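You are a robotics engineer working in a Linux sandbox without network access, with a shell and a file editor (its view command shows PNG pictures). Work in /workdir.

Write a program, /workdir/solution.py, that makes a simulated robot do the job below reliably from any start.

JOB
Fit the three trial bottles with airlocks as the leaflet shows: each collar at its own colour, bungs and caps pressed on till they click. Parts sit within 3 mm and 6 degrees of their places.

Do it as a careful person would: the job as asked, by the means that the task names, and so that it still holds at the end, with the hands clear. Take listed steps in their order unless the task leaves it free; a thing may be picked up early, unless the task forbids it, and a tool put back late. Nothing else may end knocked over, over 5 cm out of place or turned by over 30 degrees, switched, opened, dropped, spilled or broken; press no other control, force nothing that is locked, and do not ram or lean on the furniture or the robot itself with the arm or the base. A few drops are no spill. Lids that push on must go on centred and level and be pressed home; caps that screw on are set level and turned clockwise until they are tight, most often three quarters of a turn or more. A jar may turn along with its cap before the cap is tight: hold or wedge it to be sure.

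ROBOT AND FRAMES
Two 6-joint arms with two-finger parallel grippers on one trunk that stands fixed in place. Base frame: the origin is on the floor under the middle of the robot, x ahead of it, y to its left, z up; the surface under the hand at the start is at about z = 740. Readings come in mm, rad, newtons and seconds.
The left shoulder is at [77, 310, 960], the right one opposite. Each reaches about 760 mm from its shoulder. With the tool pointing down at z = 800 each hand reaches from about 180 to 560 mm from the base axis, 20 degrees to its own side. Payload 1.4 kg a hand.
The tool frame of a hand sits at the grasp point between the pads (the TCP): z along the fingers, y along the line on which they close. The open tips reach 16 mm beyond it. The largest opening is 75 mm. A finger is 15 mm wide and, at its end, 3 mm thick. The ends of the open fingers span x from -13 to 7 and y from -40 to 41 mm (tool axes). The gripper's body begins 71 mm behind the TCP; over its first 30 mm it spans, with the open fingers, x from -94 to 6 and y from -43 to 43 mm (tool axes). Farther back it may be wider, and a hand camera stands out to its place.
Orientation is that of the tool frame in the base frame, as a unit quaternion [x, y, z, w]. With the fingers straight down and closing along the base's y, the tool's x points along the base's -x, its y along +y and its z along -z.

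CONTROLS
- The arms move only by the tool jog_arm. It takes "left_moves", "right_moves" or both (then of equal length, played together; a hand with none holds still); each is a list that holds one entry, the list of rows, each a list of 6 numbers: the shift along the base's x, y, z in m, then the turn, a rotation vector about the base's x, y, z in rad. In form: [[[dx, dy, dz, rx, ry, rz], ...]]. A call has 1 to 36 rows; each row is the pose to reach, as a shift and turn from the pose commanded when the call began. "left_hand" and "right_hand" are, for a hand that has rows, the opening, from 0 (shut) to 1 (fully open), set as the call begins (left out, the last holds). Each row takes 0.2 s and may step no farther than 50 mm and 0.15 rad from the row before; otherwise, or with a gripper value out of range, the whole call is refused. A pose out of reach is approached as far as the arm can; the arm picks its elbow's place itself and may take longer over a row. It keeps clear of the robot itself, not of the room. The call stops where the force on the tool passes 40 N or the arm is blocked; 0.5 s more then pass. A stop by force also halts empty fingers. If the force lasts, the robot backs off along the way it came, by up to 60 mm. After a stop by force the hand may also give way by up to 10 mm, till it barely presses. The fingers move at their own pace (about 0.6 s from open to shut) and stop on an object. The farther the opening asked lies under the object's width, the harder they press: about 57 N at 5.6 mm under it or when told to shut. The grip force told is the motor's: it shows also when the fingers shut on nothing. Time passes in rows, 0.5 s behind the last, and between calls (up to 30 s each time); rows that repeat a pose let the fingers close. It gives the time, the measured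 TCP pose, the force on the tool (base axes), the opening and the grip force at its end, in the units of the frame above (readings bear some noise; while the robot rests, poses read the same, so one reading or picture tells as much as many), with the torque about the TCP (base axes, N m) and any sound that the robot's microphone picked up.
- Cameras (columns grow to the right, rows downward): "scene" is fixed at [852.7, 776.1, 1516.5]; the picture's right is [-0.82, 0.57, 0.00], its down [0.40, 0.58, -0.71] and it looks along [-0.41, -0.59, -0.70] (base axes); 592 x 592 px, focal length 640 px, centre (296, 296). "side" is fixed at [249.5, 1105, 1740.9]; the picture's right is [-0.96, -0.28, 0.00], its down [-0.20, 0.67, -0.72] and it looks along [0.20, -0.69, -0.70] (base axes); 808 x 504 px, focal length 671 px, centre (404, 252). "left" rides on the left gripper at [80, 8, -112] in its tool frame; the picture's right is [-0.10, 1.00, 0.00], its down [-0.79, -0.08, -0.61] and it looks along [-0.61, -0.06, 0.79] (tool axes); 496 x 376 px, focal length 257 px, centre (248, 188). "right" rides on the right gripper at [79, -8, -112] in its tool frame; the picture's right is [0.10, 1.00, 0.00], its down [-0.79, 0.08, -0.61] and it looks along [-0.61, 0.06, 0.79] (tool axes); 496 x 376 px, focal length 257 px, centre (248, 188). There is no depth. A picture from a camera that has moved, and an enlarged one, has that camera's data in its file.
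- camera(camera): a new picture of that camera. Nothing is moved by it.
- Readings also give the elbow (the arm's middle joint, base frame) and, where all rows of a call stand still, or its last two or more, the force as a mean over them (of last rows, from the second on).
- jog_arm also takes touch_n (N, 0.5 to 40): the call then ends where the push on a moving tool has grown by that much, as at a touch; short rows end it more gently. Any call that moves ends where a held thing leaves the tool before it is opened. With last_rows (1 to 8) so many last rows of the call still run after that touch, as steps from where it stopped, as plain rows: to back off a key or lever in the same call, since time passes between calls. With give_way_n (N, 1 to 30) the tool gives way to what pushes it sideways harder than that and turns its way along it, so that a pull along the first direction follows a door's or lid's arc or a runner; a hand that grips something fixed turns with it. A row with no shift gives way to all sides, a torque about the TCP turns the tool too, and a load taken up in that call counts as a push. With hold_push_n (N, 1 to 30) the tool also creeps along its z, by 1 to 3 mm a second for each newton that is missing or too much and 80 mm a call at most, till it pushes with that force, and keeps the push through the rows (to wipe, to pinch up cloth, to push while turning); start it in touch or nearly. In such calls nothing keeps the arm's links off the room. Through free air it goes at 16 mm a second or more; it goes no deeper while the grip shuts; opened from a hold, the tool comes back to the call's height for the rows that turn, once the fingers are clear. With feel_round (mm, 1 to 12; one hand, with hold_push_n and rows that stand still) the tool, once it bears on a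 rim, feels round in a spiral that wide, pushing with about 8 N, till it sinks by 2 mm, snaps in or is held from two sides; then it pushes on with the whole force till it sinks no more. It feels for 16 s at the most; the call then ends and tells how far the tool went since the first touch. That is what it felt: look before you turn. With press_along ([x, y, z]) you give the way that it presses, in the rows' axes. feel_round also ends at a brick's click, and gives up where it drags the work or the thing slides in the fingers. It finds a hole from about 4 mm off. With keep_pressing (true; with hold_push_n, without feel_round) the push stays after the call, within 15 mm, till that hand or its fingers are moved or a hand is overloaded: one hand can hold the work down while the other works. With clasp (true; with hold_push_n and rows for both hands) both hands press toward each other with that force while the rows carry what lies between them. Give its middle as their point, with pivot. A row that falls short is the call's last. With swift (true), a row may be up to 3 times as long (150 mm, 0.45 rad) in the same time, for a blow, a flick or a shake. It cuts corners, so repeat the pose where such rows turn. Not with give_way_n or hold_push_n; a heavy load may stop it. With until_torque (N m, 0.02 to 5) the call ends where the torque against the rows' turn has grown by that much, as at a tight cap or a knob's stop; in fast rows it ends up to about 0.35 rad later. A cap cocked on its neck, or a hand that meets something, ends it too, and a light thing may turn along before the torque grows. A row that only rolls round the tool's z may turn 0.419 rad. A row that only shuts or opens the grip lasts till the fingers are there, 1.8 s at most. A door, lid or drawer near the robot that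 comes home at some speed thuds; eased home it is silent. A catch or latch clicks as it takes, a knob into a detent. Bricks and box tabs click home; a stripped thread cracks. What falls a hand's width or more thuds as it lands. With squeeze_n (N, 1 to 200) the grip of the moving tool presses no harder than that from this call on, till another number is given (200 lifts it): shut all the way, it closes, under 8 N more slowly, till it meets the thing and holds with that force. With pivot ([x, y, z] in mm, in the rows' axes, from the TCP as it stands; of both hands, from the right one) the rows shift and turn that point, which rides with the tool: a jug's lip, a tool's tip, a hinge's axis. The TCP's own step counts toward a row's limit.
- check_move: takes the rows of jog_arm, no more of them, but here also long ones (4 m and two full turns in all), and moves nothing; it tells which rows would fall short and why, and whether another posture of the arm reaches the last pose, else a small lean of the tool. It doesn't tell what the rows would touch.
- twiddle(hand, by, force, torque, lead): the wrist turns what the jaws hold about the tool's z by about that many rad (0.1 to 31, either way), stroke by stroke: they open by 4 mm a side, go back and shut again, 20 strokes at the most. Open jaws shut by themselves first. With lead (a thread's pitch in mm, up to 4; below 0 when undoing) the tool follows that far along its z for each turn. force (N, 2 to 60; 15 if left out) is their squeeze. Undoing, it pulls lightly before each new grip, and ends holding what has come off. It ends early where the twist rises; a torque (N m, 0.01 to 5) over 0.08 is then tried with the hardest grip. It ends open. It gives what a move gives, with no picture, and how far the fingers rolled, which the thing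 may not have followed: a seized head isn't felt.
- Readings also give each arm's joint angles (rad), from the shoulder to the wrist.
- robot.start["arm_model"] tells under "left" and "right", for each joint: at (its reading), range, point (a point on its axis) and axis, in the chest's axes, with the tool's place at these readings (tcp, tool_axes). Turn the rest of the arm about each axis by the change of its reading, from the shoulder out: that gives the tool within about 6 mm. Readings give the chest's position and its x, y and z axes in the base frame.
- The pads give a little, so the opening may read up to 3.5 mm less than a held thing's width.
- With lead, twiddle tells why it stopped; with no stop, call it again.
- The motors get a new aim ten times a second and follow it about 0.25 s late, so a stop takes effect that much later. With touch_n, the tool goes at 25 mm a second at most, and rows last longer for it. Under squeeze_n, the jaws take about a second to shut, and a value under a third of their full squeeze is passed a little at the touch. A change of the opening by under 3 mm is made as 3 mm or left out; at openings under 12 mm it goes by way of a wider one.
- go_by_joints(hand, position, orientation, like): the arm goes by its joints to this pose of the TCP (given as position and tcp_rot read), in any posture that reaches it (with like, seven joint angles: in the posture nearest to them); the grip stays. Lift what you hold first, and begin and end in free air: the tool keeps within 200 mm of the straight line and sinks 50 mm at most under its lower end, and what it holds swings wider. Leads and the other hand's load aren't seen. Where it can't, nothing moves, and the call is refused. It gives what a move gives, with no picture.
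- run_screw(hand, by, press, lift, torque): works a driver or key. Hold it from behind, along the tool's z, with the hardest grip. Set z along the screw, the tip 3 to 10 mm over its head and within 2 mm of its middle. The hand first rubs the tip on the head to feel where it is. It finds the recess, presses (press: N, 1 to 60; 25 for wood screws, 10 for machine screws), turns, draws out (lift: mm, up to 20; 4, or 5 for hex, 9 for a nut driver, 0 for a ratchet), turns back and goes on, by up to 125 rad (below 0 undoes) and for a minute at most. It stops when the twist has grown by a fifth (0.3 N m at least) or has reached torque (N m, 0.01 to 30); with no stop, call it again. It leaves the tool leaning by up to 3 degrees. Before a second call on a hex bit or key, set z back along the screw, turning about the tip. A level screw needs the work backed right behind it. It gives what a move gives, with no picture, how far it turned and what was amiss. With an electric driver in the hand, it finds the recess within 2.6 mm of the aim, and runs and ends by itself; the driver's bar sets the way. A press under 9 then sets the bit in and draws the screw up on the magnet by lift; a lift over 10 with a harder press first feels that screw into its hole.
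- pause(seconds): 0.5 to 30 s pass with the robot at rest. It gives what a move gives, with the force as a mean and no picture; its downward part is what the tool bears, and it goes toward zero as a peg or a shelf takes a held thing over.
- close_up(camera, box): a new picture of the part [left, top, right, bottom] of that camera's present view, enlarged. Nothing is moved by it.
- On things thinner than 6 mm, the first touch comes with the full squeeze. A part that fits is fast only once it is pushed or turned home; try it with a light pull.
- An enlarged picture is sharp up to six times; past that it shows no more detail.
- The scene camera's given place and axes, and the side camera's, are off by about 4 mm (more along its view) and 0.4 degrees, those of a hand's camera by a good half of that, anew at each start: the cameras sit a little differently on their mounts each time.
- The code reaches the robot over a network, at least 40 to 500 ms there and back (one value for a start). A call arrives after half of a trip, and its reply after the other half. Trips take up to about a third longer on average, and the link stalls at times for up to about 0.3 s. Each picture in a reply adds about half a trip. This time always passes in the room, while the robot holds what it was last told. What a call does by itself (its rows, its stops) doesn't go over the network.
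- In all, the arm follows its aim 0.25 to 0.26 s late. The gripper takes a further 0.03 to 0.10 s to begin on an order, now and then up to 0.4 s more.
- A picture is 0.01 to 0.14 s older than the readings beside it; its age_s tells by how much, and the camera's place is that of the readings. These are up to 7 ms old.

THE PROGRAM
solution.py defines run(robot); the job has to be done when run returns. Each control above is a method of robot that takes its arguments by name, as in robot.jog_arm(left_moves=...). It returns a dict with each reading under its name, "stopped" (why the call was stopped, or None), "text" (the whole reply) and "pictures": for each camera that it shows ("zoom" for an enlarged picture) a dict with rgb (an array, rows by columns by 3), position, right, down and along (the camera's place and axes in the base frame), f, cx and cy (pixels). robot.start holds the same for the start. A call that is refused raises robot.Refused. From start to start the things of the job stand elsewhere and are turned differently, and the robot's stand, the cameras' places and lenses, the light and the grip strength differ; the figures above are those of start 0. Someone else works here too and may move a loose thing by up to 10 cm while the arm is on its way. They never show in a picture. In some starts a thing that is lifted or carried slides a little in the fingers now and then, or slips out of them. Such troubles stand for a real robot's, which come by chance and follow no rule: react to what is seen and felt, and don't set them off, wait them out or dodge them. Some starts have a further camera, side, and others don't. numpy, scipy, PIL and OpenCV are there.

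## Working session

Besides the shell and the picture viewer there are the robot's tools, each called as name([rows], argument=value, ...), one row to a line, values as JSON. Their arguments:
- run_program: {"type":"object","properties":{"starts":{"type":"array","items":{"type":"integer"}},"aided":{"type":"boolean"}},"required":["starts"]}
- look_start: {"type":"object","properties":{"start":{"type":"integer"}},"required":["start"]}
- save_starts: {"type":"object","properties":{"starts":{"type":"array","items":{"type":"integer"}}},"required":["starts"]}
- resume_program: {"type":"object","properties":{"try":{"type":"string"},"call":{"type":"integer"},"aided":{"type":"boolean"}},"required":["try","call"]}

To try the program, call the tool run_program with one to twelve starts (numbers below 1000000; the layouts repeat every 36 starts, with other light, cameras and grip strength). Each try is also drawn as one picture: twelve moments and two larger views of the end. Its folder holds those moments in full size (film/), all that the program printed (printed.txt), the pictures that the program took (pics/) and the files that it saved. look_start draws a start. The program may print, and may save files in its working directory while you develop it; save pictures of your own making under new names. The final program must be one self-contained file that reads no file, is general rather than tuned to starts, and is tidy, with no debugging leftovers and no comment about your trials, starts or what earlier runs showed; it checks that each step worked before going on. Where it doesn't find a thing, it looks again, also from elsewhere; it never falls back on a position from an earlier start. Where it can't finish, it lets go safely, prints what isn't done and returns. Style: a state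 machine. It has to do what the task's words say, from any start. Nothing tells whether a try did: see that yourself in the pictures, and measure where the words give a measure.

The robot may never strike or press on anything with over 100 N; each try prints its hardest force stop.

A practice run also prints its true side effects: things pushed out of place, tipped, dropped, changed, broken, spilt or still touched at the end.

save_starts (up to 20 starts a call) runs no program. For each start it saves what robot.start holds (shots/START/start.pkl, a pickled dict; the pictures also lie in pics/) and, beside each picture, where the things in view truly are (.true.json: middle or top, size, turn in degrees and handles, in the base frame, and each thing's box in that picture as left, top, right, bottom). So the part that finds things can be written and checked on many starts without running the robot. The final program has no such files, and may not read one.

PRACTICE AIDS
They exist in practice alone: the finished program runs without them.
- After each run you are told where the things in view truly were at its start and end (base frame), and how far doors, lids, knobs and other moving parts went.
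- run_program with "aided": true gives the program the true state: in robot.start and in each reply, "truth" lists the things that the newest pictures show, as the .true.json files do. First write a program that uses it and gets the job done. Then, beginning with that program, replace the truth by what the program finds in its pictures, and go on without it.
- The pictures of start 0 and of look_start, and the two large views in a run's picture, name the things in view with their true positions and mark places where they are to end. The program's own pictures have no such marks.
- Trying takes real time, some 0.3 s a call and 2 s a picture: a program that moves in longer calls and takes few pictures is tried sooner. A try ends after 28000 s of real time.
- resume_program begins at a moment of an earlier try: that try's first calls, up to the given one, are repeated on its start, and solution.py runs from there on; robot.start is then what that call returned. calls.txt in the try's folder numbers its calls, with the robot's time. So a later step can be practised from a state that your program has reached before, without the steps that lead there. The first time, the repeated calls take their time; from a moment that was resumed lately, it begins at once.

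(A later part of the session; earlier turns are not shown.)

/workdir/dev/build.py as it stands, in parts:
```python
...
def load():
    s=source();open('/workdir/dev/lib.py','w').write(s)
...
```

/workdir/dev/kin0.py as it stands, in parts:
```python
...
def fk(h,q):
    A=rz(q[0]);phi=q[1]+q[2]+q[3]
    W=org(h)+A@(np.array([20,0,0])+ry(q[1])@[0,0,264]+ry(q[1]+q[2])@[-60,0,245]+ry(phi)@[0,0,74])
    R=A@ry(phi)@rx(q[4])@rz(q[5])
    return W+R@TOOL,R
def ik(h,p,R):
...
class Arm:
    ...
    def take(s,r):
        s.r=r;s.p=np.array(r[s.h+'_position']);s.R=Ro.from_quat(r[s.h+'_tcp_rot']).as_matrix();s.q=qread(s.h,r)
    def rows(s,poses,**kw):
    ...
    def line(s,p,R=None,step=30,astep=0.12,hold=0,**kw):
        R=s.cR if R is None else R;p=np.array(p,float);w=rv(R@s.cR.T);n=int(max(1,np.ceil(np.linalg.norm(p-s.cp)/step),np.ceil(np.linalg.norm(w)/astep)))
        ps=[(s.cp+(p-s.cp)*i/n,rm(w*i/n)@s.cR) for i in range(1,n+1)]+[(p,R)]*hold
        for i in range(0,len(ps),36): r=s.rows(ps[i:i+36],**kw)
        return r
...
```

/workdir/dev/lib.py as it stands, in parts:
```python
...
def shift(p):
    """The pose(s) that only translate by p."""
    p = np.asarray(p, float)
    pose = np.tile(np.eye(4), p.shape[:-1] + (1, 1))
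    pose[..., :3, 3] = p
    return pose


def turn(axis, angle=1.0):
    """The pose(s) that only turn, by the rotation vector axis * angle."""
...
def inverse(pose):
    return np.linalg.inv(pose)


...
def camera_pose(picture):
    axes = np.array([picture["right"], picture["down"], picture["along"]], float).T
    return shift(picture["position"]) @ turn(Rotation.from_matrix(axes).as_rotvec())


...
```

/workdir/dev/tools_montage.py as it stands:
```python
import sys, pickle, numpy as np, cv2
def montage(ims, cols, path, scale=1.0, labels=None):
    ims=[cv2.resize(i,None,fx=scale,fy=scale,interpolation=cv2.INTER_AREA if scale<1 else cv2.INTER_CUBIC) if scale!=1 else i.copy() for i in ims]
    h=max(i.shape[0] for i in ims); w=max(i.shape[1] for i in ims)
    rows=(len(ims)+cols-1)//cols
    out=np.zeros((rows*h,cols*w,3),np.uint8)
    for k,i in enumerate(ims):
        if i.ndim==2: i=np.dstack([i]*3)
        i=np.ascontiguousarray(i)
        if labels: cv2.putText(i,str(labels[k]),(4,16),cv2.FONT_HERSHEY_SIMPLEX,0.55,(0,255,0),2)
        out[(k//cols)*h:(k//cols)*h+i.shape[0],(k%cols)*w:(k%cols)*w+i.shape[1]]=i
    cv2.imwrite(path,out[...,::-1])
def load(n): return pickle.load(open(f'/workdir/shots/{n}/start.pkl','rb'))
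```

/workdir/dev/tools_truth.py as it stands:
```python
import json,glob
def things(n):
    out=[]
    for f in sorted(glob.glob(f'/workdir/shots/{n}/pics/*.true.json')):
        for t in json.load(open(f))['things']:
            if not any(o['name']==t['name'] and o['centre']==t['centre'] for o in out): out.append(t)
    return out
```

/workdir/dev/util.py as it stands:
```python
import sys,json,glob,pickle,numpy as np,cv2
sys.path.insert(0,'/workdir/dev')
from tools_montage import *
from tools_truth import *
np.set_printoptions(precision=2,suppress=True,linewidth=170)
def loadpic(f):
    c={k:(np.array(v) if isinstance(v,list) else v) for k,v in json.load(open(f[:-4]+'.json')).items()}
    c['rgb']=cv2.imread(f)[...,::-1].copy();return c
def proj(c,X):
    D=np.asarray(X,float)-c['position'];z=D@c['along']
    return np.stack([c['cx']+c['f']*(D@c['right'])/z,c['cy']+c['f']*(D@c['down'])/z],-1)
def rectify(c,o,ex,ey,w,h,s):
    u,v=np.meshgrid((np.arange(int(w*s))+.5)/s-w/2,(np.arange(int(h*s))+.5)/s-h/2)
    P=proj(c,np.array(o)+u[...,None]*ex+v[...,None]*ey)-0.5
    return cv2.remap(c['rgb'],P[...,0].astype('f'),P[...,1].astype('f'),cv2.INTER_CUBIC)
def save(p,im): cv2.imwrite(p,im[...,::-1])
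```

run_program(starts=[0,6])

```text
start 0: the program ran to its end; ended at 93 s after 106 calls; force stops 0; side effects: none; picture: runs/009_start0/film.png
truly, at the start (base frame, mm): trial bottle stand middle [524.0, 170.0, 755.0], turned -30.0 degrees; amber bottle middle [606.0, 539.0, 800.0], turned -34.0 degrees; red collar middle [528.0, 461.0, 755.0], turned -32.0 degrees; airlock body middle [661.0, -193.0, 771.0], turned 138.0 degrees; airlock bell middle [534.0, -158.0, 763.0], turned 35.0 degrees; amber bottle middle [622.0, 439.0, 800.0], turned -164.0 degrees; yellow collar middle [530.0, 361.0, 755.0], turned -175.0 degrees; airlock body middle [629.0, -77.0, 771.0], turned 98.0 degrees; airlock bell middle [496.0, -207.0, 763.0], turned -63.0 degrees; amber bottle middle [632.0, 346.0, 800.0], turned -5.0 degrees; green collar middle [498.0, 537.0, 755.0], turned -88.0 degrees; airlock body middle [437.0, -117.0, 781.0], turned -131.0 degrees; airlock bell middle [652.0, 8.0, 753.0], turned 117.0 degrees; bung middle [347.0, 552.0, 756.0], turned 90.0 degrees; airlock cap middle [432.0, -26.0, 755.0], turned -120.0 degrees; bung middle [361.0, 394.0, 754.0], turned -95.0 degrees
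truly, at the end (base frame, mm): trial bottle stand middle [524.0, 170.0, 755.0], turned -30.0 degrees; amber bottle middle [606.0, 539.0, 800.0], turned -34.0 degrees; red collar middle [528.0, 461.0, 755.0], turned -32.0 degrees; airlock body middle [661.0, -193.0, 771.0], turned 138.0 degrees; airlock bell middle [534.0, -158.0, 763.0], turned 35.0 degrees; amber bottle middle [622.0, 439.0, 800.0], turned -164.0 degrees; yellow collar middle [530.0, 361.0, 755.0], turned -175.0 degrees; airlock body middle [629.0, -77.0, 771.0], turned 98.0 degrees; airlock bell middle [496.0, -207.0, 763.0], turned -63.0 degrees; amber bottle middle [632.0, 346.0, 800.0], turned -5.0 degrees; green collar middle [498.0, 537.0, 755.0], turned -88.0 degrees; airlock body middle [437.0, -117.0, 781.0], turned -131.0 degrees; airlock bell middle [652.0, 8.0, 753.0], turned 117.0 degrees; bung middle [347.0, 552.0, 756.0], turned 90.0 degrees; airlock cap middle [432.0, -26.0, 755.0], turned -120.0 degrees; bung middle [361.0, 394.0, 754.0], turned -95.0 degrees

start 6: the program ran to its end; ended at 90 s after 106 calls; force stops 0; side effects: none; picture: runs/009_start6/film.png
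truly, at the start (base frame, mm): trial bottle stand middle [535.0, 137.0, 755.0], turned -162.0 degrees; amber bottle middle [738.0, 511.0, 765.0], turned -93.0 degrees; red collar middle [524.0, 467.0, 755.0], turned 133.0 degrees; airlock body middle [417.0, 9.0, 771.0], turned 72.0 degrees; airlock bell middle [507.0, -110.0, 763.0], turned 139.0 degrees; amber bottle middle [596.0, 431.0, 800.0], turned -100.0 degrees; yellow collar middle [504.0, 339.0, 755.0], turned 39.0 degrees; airlock body middle [501.0, 26.0, 755.0], turned -133.0 degrees; airlock bell middle [662.0, -47.0, 750.0], turned 93.0 degrees; amber bottle middle [686.0, 311.0, 765.0], turned 48.0 degrees; green collar middle [509.0, 562.0, 755.0], turned 18.0 degrees; airlock body middle [447.0, -107.0, 781.0], turned 88.0 degrees; airlock bell middle [660.0, -147.0, 753.0], turned 115.0 degrees; bung middle [446.0, 566.0, 762.0], turned -101.0 degrees; airlock cap middle [428.0, -45.0, 755.0], turned -90.0 degrees; bung middle [457.0, 439.0, 762.0], turned 164.0 degrees
truly, at the end (base frame, mm): trial bottle stand middle [535.0, 137.0, 755.0], turned -162.0 degrees; amber bottle middle [738.0, 511.0, 765.0], turned -93.0 degrees; red collar middle [524.0, 467.0, 755.0], turned 133.0 degrees; airlock body middle [417.0, 9.0, 771.0], turned 72.0 degrees; airlock bell middle [507.0, -110.0, 763.0], turned 139.0 degrees; amber bottle middle [596.0, 431.0, 800.0], turned -100.0 degrees; yellow collar middle [504.0, 339.0, 755.0], turned 39.0 degrees; airlock body middle [501.0, 26.0, 755.0], turned -133.0 degrees; airlock bell middle [662.0, -47.0, 750.0], turned 93.0 degrees; amber bottle middle [686.0, 311.0, 765.0], turned 48.0 degrees; green collar middle [509.0, 562.0, 755.0], turned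 18.0 degrees; airlock body middle [447.0, -107.0, 781.0], turned 88.0 degrees; airlock bell middle [660.0, -147.0, 753.0], turned 115.0 degrees; bung middle [446.0, 566.0, 762.0], turned -101.0 degrees; airlock cap middle [428.0, -45.0, 755.0], turned -90.0 degrees; bung middle [457.0, 439.0, 762.0], turned 164.0 degrees
```

```bash
cd /workdir/dev; cat > plot.py <<'E'
import numpy as np,cv2
COL=[(220,0,0),(0,150,0),(0,0,230),(200,120,0),(150,0,150),(0,150,150),(0,0,0)]
def panel(series,xr,yr,w=260,h=200,title='',grid=None):
    im=np.full((h,w,3),255,np.uint8)
    f=lambda x,y:(int((x-xr[0])/(xr[1]-xr[0])*(w-1)),int((yr[1]-y)/(yr[1]-yr[0])*(h-1)))
    if grid:
        for x in np.arange(np.ceil(xr[0]/grid[0])*grid[0],xr[1],grid[0]): cv2.line(im,f(x,yr[0]),f(x,yr[1]),(150,150,150) if abs(x)<1e-9 else (225,225,225))
        for y in np.arange(np.ceil(yr[0]/grid[1])*grid[1],yr[1],grid[1]): cv2.line(im,f(xr[0],y),f(xr[1],y),(150,150,150) if abs(y)<1e-9 else (225,225,225))
    for k,(X,Y) in enumerate(series):
        P=[f(x,y) for x,y in zip(X,Y)]
        for a,b in zip(P,P[1:]): cv2.line(im,a,b,COL[k%7],1,cv2.LINE_AA)
        for a in P: cv2.circle(im,a,1,COL[k%7],-1)
    cv2.rectangle(im,(0,0),(w-1,h-1),(0,0,0));cv2.putText(im,title,(4,14),0,.45,(0,0,0));return im
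E
cat > play2.py <<'E'
from util import *
from plot import *
ims=[]
for n in (0,6):
  res=pickle.load(open(f'/workdir/runs/009_start{n}/res.pkl','rb'))
  for j in range(6):
    S=[]
    for out in res:
        C=np.degrees([o[0][j] for o in out]);Q=np.degrees([o[1][j] for o in out]);S.append((C-C[0],Q-C[0]))
    ims.append(panel(S,(-1.5,1.5),(-1.5,1.5),330,330,f'{n} J{j+1}',(.25,.25)))
montage(ims,4,'/workdir/tmp/a.png')
E
python3 play2.py
```

```text
(no output)
```

View /workdir/tmp/a.png

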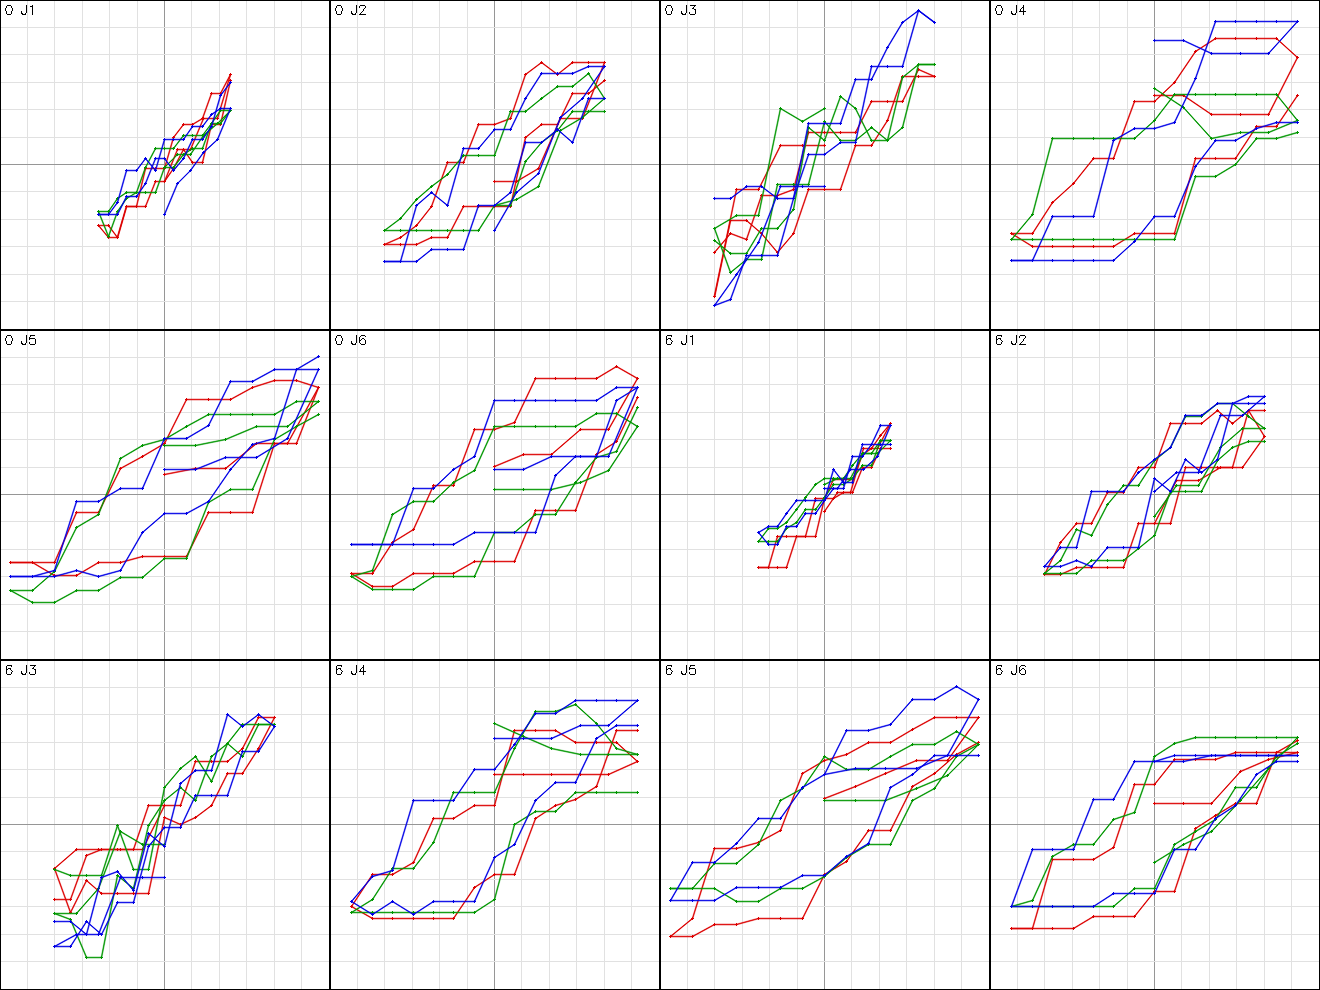

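```bash
cd /workdir/dev; cat > play3.py <<'E'
from util import *
from plot import *
from kin0 import *
ims=[]
for n in (0,6):
  res=pickle.load(open(f'/workdir/runs/009_start{n}/res.pkl','rb'))
  for out,h in zip(res,('left','left','right')):
    Q=np.array([ik(h,o[2],o[3]) for o in out]);Qr=np.array([o[1] for o in out]);print(np.degrees((Q-Qr).mean(0)),np.degrees((Q-Qr).std(0)))
    E=np.array([o[2]-fk(h,o[0])[0] for o in out]);P=np.array([fk(h,o[0])[0] for o in out]);P-=P[0]
    t=np.arange(len(E));ims.append(panel([(t,E[:,k]) for k in range(3)]+[(t,P[:,1]/2)],(0,34),(-5,5),440,300,f'{n} {h}',(5,1)))
montage(ims,3,'/workdir/tmp/a.png')
E
python3 play3.py; tail -n 22 ../runs/008_start0/out.txt | cut -c1-330
```

```text
[ 0.01 -0.02  0.02 -0.02  0.    0.  ] [0.04 0.05 0.07 0.07 0.06 0.06]
[ 0.01  0.01  0.01 -0.01 -0.02 -0.02] [0.05 0.06 0.1  0.09 0.08 0.06]
[-0.01  0.01 -0.03 -0.   -0.   -0.02] [0.04 0.05 0.08 0.08 0.06 0.06]
[ 0.02 -0.    0.04 -0.02  0.01  0.  ] [0.05 0.05 0.07 0.08 0.07 0.05]
[-0.01 -0.    0.    0.01  0.01  0.01] [0.03 0.05 0.1  0.1  0.08 0.05]
[ 0.    0.01  0.01 -0.01  0.01 -0.  ] [0.05 0.07 0.08 0.07 0.06 0.06]
POSE [420.0 200.0 900.0] [-15.5  18.1 101.4  43.3  -0.4  -1.2]
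pause [-2.6  2.6  1.7][0.5 0.3 0.8] | [-2.5  2.6  1.7][0.5 0.3 0.8] | [-2.4  2.5  1.8][0.5 0.3 0.8] | [-2.3  2.5  1.8][0.4 0.2 0.7]
iter [-1.6  2.9 -1.0][0.5 0.3 0.8] | [0.8 0.3 0.3][-0.0  0.1  0.0] | [1.0 0.1 0.4][-0.0  0.1  0.0] | [ 0.5  0.3 -1.3][-0.1 -0.1 -0.3] | [-0.3 -1.4 -0.5][ 0.0 -0.2 -0.5] | [-0.1 -0.9 -0.1][-0.0 -0.2 -0.3] | [ 1.3 -1.0  0.9][-0.2 -0.5 -0.3]
dither1 [-1.5  3.5  3.0][0.3 0.0 0.9] | [ 0.2  0.7 -0.5][-0.0  0.0 -0.2] | [ 0.1  0.0  0.1 -0.1  0.1  0.3] | [ 0.2  0.7 -0.5][-0.0  0.0 -0.2] | dn[-0.6  1.5  2.6][-0.0  0.0 -0.1] | dn[-0.6  0.4  1.4][-0.0  0.0 -0.2]
dither2 [-1.7  2.8  1.5][ 0.4 -0.0  0.8] | [0.7 0.5 0.3][0.1 0.0 0.0] | [ 0.0  0.0 -0.1  0.1 -0.1  0.1] | [0.6 0.6 0.3][0.1 0.0 0.0] | dn[-0.9  0.5  1.5][ 0.2  0.3 -0.1] | dn[-1.3  0.5  0.9][ 0.2  0.3 -0.1]
dither3 [-0.2  1.5 -0.2][0.3 0.3 0.9] | [ 0.0 -0.2 -1.0][0.1 0.1 0.0] | [ 0.0  0.2 -0.0 -0.0  0.1 -0.0] | [ 0.0 -0.2 -1.0][0.1 0.1 0.0] | dn[0.0 0.0 2.4][0.1 0.1 0.0] | dn[-1.8  0.6  1.1][0.1 0.2 0.0]
POSE [600.0 100.0 900.0] [-20.4  44.5  67.5  27.9  -0.2  -0.2]
pause [-1.8  1.4 -1.5][0.3 0.2 1.0] | [ 0.0  0.5 -0.4][ 0.1 -0.0  1.0] | [ 0.1  0.4 -0.3][ 0.1 -0.0  1.0] | [ 0.2  0.3 -0.3][ 0.1 -0.0  1.0]
iter [-1.5  1.8  0.4][0.3 0.4 1.0] | [-0.3  0.1 -1.0][-0.2  0.1 -0.2] | [-0.1 -0.5 -0.5][-0.2 -0.0 -0.5] | [ 3.3 -2.2  4.5][-0.4 -0.7 -0.4] | [ 1.6 -0.5  1.6][-0.2 -0.4 -0.4] | [-0.4  0.7 -2.1][0.5 0.4 0.1] | [-3.4  1.2 -5.4][0.6 0.9 0.1]
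dither1 [-3.0  2.2  0.1][0.2 0.5 0.9] | [-1.2  0.5 -3.1][0.3 0.5 0.0] | [-0.0  0.3 -0.1  0.4 -0.1  0.1] | [-0.9  1.1 -3.0][0.2 0.4 0.1] | dn[-1.1  0.8  1.8][0.2 0.4 0.1] | dn[-1.5  1.6  2.2][0.2 0.3 0.1]
dither2 [-1.3  1.8  1.7][0.1 0.5 0.8] | [-0.3  0.3 -0.3][-0.0  0.1 -0.1] | [ 0.1  0.1 -0.1  0.2  0.1 -0.1] | [-0.3  0.3 -0.3][-0.0  0.1 -0.1] | dn[-1.6  1.1  2.1][0.0 0.4 0.0] | dn[-1.7  1.0  2.0][0.0 0.3 0.0]
dither3 [-1.1  0.7  3.1][0.3 0.5 0.9] | [-0.9  1.3 -0.9][0.1 0.4 0.1] | [ 0.1  0.0  0.0  0.3  0.0 -0.1] | [-1.1  1.4 -1.0][0.1 0.4 0.1] | dn[-1.5  1.6  1.9][0.1 0.4 0.1] | dn[-1.6  1.2  0.6][0.1 0.4 0.1]
POSE [330.0 130.0 880.0] [-31.0  13.3 111.9  46.3  -7.7 -41.9]
pause [2.3 3.5 1.8][0.4 0.2 0.5] | [2.6 3.3 1.7][0.4 0.1 0.5] | [2.6 3.3 1.6][0.4 0.1 0.5] | [2.5 3.3 1.6][0.4 0.1 0.5]
iter [-2.0  5.4  0.4][0.5 0.1 0.6] | [-0.2 -0.5 -0.5][ 0.2  0.1 -0.1] | [ 0.5 -1.5  0.6][ 0.0 -0.1 -0.2] | [ 0.3 -1.0  0.3][-0.0  0.0  0.1] | [ 0.6 -1.1  0.2][-0.2  0.0  0.1] | [ 0.6  0.4 -0.9][-0.2  0.0  0.1] | [ 1.9 -2.4  0.3][-0.3 -0.3 -0.2]
dither1 [1.3 0.9 0.7][0.5 0.3 0.7] | [-0.4 -0.2 -0.1][ 0.1  0.1 -0.1] | [-0.1  0.1 -0.1  0.2  0.0 -0.0] | [-0.4 -0.2  0.0][ 0.1  0.1 -0.1] | dn[-2.5  0.9  0.7][ 0.2  0.2 -0.0] | dn[-1.5  0.2  1.3][ 0.1  0.0 -0.0]
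dither2 [-3.6  0.4  1.6][ 0.4 -0.0  0.6] | [-0.3 -0.4  0.3][-0.1  0.0  0.1] | [-0.0 -0.1  0.0  0.1  0.0 -0.0] | [-0.3 -0.6  0.3][-0.1 -0.1  0.1] | dn[-0.8  0.0  1.2][0.1 0.2 0.1] | dn[-1.3  0.1  1.4][0.1 0.2 0.1]
dither3 [-2.9  1.7 -0.2][0.5 0.3 0.7] | [ 0.0 -0.5 -0.9][ 0.0  0.0 -0.0] | [-0.0  0.2  0.0 -0.0  0.0 -0.0] | [ 0.0 -0.5 -0.9][ 0.0  0.0 -0.0] | dn[-1.9  0.0  2.4][ 0.1  0.3 -0.0] | dn[-2.1  0.6  2.2][ 0.1  0.3 -0.0]
```

View /workdir/tmp/a.png

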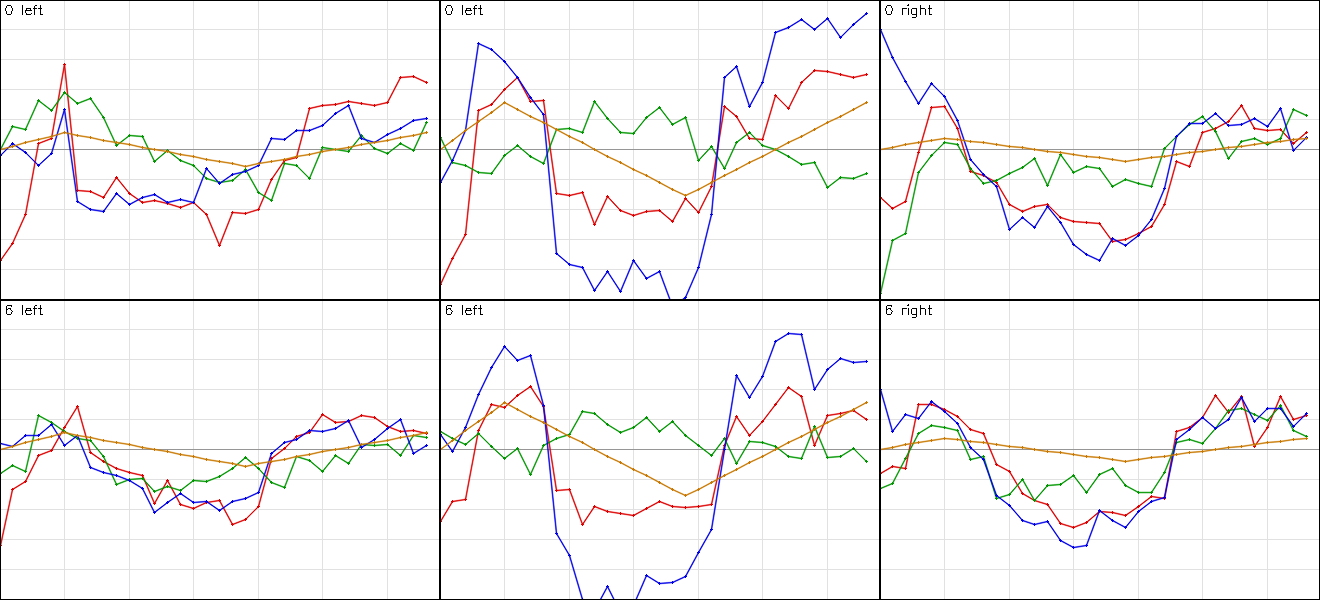

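```bash
cd /workdir/dev; cat > top.py <<'E'
from util import *
ims=[];L=[]
for n in range(36):
    S=load(n)
    if 'side' in S['pictures'] and len(ims)<8 and n%2==0:
        c=S['pictures']['side'];c={k:np.array(v) if isinstance(v,list) else v for k,v in c.items()}
        im=rectify(c,[500,250,745],np.array([0,-1,0]),np.array([-1,0,0]),1400,800,.5)
        for y in range(-400,901,100): cv2.line(im,(int((950-y)*.5),0),(int((950-y)*.5),8 if y else 20),(255,0,0))
        for x in range(200,901,100): cv2.line(im,(0,int((900-x)*.5)),(8 if x!=500 else 20,int((900-x)*.5)),(255,0,0))
        ims.append(im);L.append(n)
print([n for n in range(36) if 'side' in load(n)['pictures']],set(tuple(np.round(load(n)['chest position'])) for n in range(36)))
montage(ims,2,'/workdir/tmp/a.png',1,L)
E
python3 top.py
```

```text
[0, 1, 2, 3, 4, 5, 6, 7, 8, 9, 10, 11, 12, 13, 14, 15, 16, 17, 18, 19, 20, 21, 22, 23, 24, 25, 26, 27, 28, 29, 30, 31, 32, 33, 34, 35] {(np.float64(-0.0), np.float64(-0.0), np.float64(960.0))}
```

View /workdir/tmp/a.png

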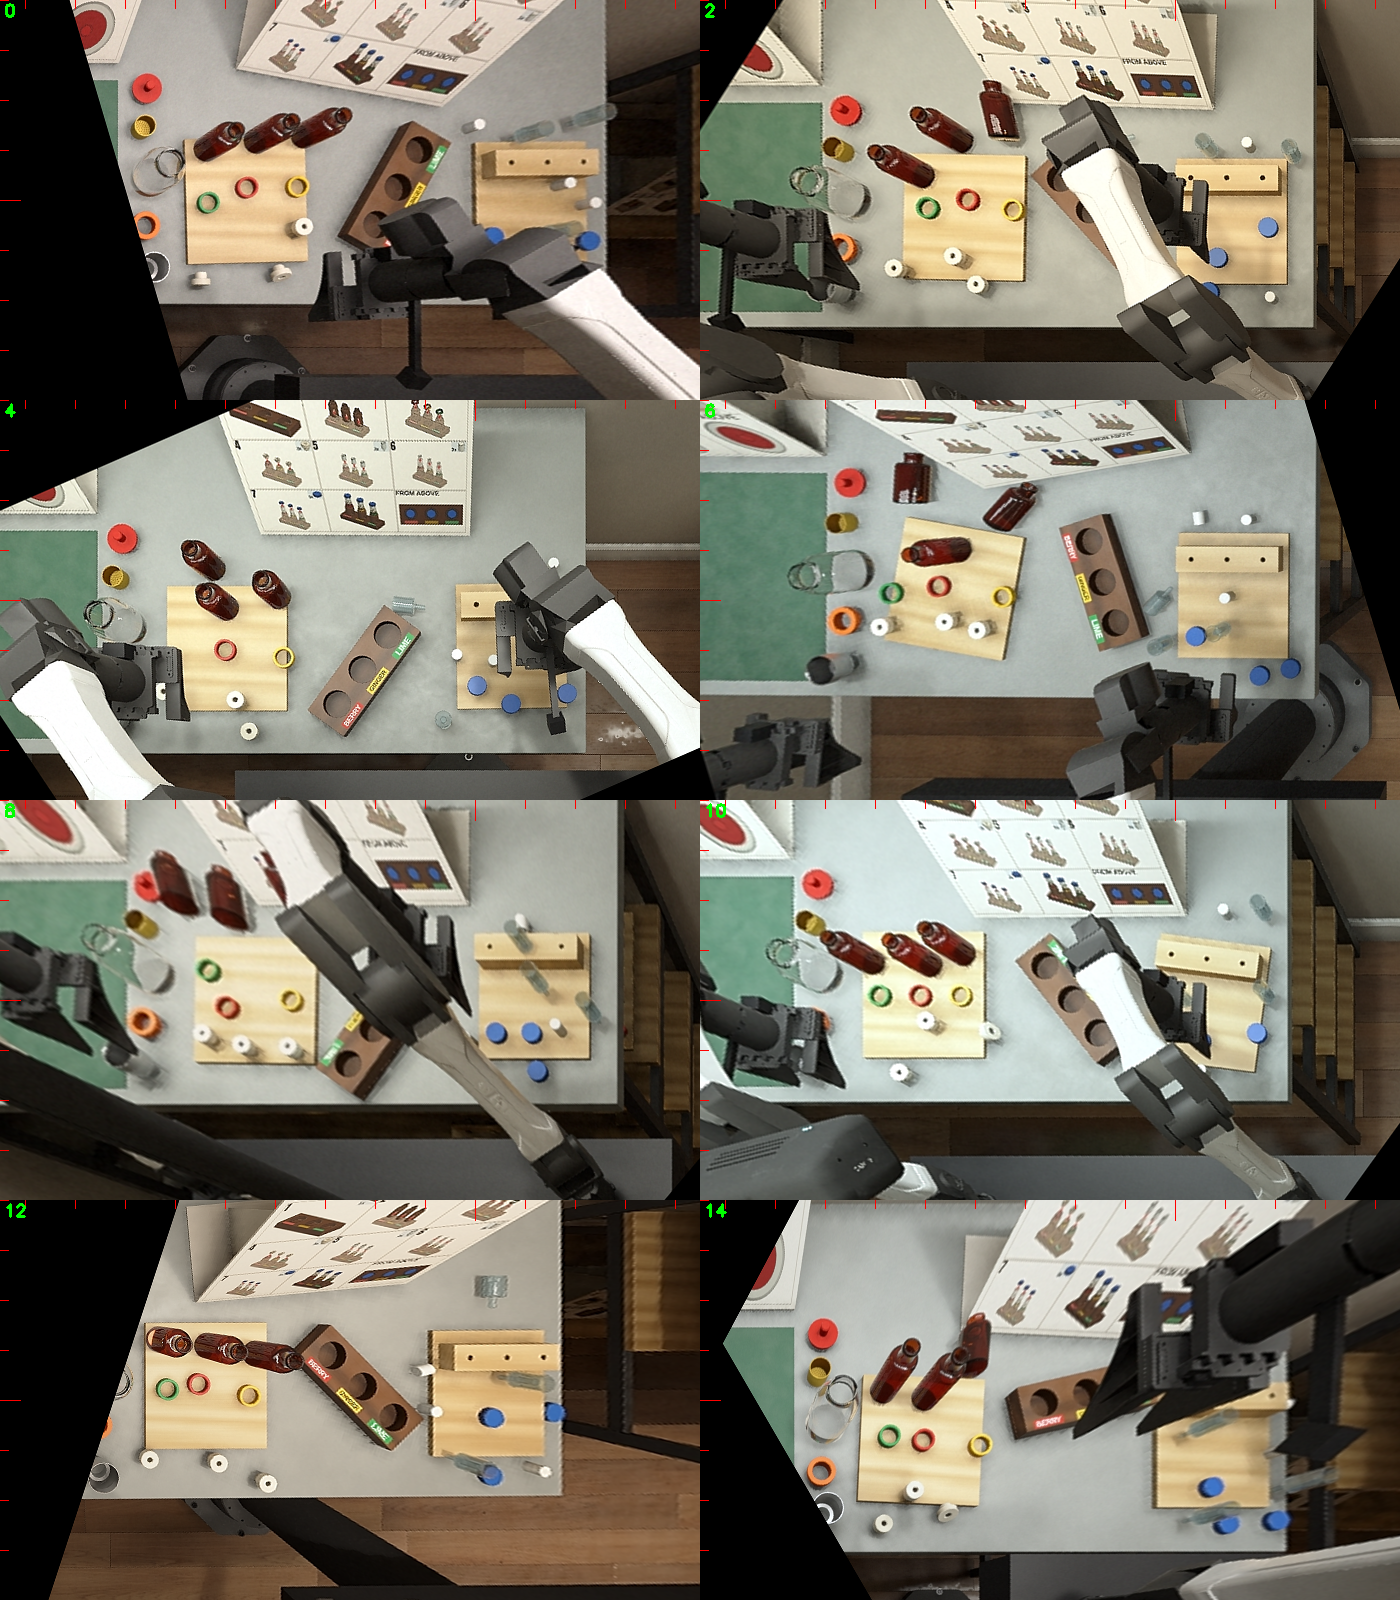

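```bash
cd /workdir/dev; cat > /tmp/c.py <<'E'
import sys;sys.path.insert(0,'/workdir/dev')
from util import *
from lib import *
import kin0
A=[];M={'left':[],'right':[]}
for n in range(36):
    S=load(n);P=S['pictures']
    A.append(np.r_[P['scene']['position'],P['scene']['f'],P['side']['position'],S['left_position'],S['right_position']])
    for h in M:
        T=shift(S[h+'_position'])@turn(Rotation.from_quat(S[h+'_tcp_rot']).as_rotvec());m=inverse(T)@camera_pose(P[h]);M[h].append(np.r_[m[:3,3],np.degrees(Rotation.from_matrix(m[:3,:3]).as_rotvec()),P[h]['f']])
A=np.array(A);print(A.min(0));print(A.max(0))
for h in M: print(np.mean(M[h],0),np.std(M[h],0))
print(repr(P['left']['position']),P['left']['along'],S['left_position'],S['left_tcp_rot'],P['left'].keys(),S.keys())
print(S['arm_model']['left'])
E
python3 /tmp/c.py; grep -n "def \|blob" cal1.py fit0.py | head -20; sed -n 1,25p fit0.py | cut -c1-220
```

```text
[  -11.   -894.1  1378.3   503.9  -491.4 -1098.9  1383.8   220.9   211.4   963.3   258.5  -465.3   965.2]
[ 862.6 1120.1 2286.4  813.3  769.7 1356.9 2276.   333.6  499.2 1021.   366.7  -87.8 1023.2]
[  79.47    7.84 -111.73  -28.4   -31.37   91.76  256.8 ] [0.33 0.35 0.17 0.09 0.08 0.08 0.  ]
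[  79.49   -7.85 -112.07  -30.55  -27.7    81.09  256.8 ] [0.27 0.41 0.13 0.08 0.08 0.07 0.  ]
array([ 178.3,  469.8, 1078. ]) [ 0.6  -0.06 -0.8 ] [257.3, 462.6, 965.4] [-0.003, 1.0, -0.001, -0.005] dict_keys(['position', 'right', 'down', 'along', 'f', 'cx', 'cy', 'age_s', 'rgb']) dict_keys(['stopped', 'text', 'clock', 'left_position', 'left_tcp_rot', 'left_force', 'left_wrist_torque', 'left_gripper_width', 'left_grip_force', 'left_joint angles', 'left_elbow', 'right_position', 'right_tcp_rot', 'right_force', 'right_wrist_torque', 'right_gripper_width', 'right_grip_force', 'right_joint angles', 'right_elbow', 'chest position', 'chest axes', 'pictures', 'arm_model'])
{'at': [-0.59114, 0.08098, 0.0, 1.80031, 1.26833, 1.57499, -0.58399], 'range': [[-2.58309, 3.01942], [-1.53589, 2.05949], [0.0, 0.0], [0.03491, 3.05433], [-1.53589, 1.53589], [0.03491, 3.10669], [-2.05949, 2.05949]], 'point': [[60.0, 300.0, -40.9], [76.6, 311.1, 0.0], [76.6, 311.1, 0.0], [94.3, 323.0, 263.1], [303.3, 463.2, 245.4], [335.6, 485.0, 171.1], [302.4, 462.9, 136.1]], 'axis': [[0.0, 0.0, -1.0], [-0.5573, 0.8303, 0.0], [0.0, 0.0, 0.0], [-0.5573, 0.8303, 0.0], [-0.5573, 0.8303, 0.0], [0.8303, 0.5573, -0.008], [0.0089, 0.001, 1.0]], 'slides': [False, False, False, False, False, False, False], 'tcp': [257.3, 462.5, 5.5], 'tool_axes': [[-0.9999, -0.0071, 0.009], [-0.0071, 1.0, -0.0009], [-0.0089, -0.001, -1.0]]}
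cal1.py:4:def model(h,q,p,R,x):
cal1.py:14:    def f(x):
cal1.py:26:        def pose(x): Q=rm(x[3:]);return S+Q@(C1-S)+x[:3],Q@R1
cal1.py:27:        def fun(x): C,R=pose(x);u=v.proj(X,C,R);return [(u,v.proj(X+TT,C,R)-u)]
fit0.py:4:    def __init__(s,c,blur=0.6):
fit0.py:7:    def proj(s,X,C=None,R=None):
fit0.py:9:    def ray(s,u):
fit0.py:11:def search(v,u,n,reach):
fit0.py:20:def seg(a,b,step=3):
fit0.py:23:def rect(x,y,w,h,z,step=3):
fit0.py:25:def circ(x,y,r,z,n=40):
fit0.py:27:def stand(p=(84,4,26.95,56.3,15.3,-33.8,256,88)):
fit0.py:30:    def sg(a,b,n): t=(np.arange(n)+.5)/n;return a+t[:,None]*(b-a),np.tile((b-a)/np.linalg.norm(b-a),(n,1))
fit0.py:36:def fit(fun,x,views,reaches,eps,prior=None,mask=None):
fit0.py:52:def labels(v,guess,rad):
fit0.py:59:def campose(v,S,RS,P=None):
fit0.py:65:    def pose(x): Q=rm(x[3:]);return S+Q@(v.C-S)+x[:3],Q@R0
fit0.py:66:    def fun(x): C,R=pose(x);u=v.proj(X,C,R);return [(u,v.proj(X+T,C,R)-u)]
from util import *
from kin0 import *
class View:
    def __init__(s,c,blur=0.6):
        s.C=np.array(c['position'],float);M=np.array([c['right'],c['down'],c['along']]).T;u,_,v=np.linalg.svd(M);s.R=u@v
        s.f,s.c=c['f'],np.array([c['cx'],c['cy']]);s.rgb=c['rgb'];s.im=cv2.GaussianBlur(c['rgb'].astype('f'),(0,0),blur)
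    def proj(s,X,C=None,R=None):
        D=(X-(s.C if C is None else C))@(s.R if R is None else R);return s.c+s.f*D[...,:2]/D[...,2:]
    def ray(s,u):
        u=np.asarray(u,float);d=np.concatenate([(u-s.c)/s.f,np.ones(u.shape[:-1]+(1,))],-1)@s.R.T;return d/np.linalg.norm(d,axis=-1,keepdims=True)
def search(v,u,n,reach):
    t=np.arange(-reach-1,reach+1.01,0.5);P=(u[:,None]+t[None,:,None]*n[:,None]-0.5).astype('f')
    S=cv2.remap(v.im,P[...,0],P[...,1],cv2.INTER_LINEAR,borderMode=cv2.BORDER_REPLICATE)
    g=np.linalg.norm(S[:,2:]-S[:,:-2],axis=2);t=t[1:-1]
    pk=(g[:,1:-1]>=g[:,2:])&(g[:,1:-1]>g[:,:-2]);sc=np.where(pk,np.sqrt(g[:,1:-1])*np.exp(-.5*(t[1:-1]/reach)**2*2),0)
    k=sc.argmax(1)+1;i=np.arange(len(u));a,b,c=g[i,k-1],g[i,k],g[i,k+1]
    off=t[k]+0.5*0.5*(a-c)/np.minimum(a-2*b+c,-1e-6)
    h,w=v.im.shape[:2];ok=(sc.max(1)>0)&(u[:,0]>3)&(u[:,1]>3)&(u[:,0]<w-3)&(u[:,1]<h-3)
    return np.where(ok,off,0),np.where(ok,b,0)
def seg(a,b,step=3):
    a,b=np.array(a,float),np.array(b,float);n=max(2,int(np.linalg.norm(b-a)/step));t=(np.arange(n)+.5)/n
    return a+t[:,None]*(b-a),np.tile((b-a)/np.linalg.norm(b-a),(n,1))
def rect(x,y,w,h,z,step=3):
    c=[(x-w/2,y-h/2,z),(x+w/2,y-h/2,z),(x+w/2,y+h/2,z),(x-w/2,y+h/2,z)];return [seg(c[i],c[(i+1)%4],step) for i in range(4)]
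def circ(x,y,r,z,n=40):
```

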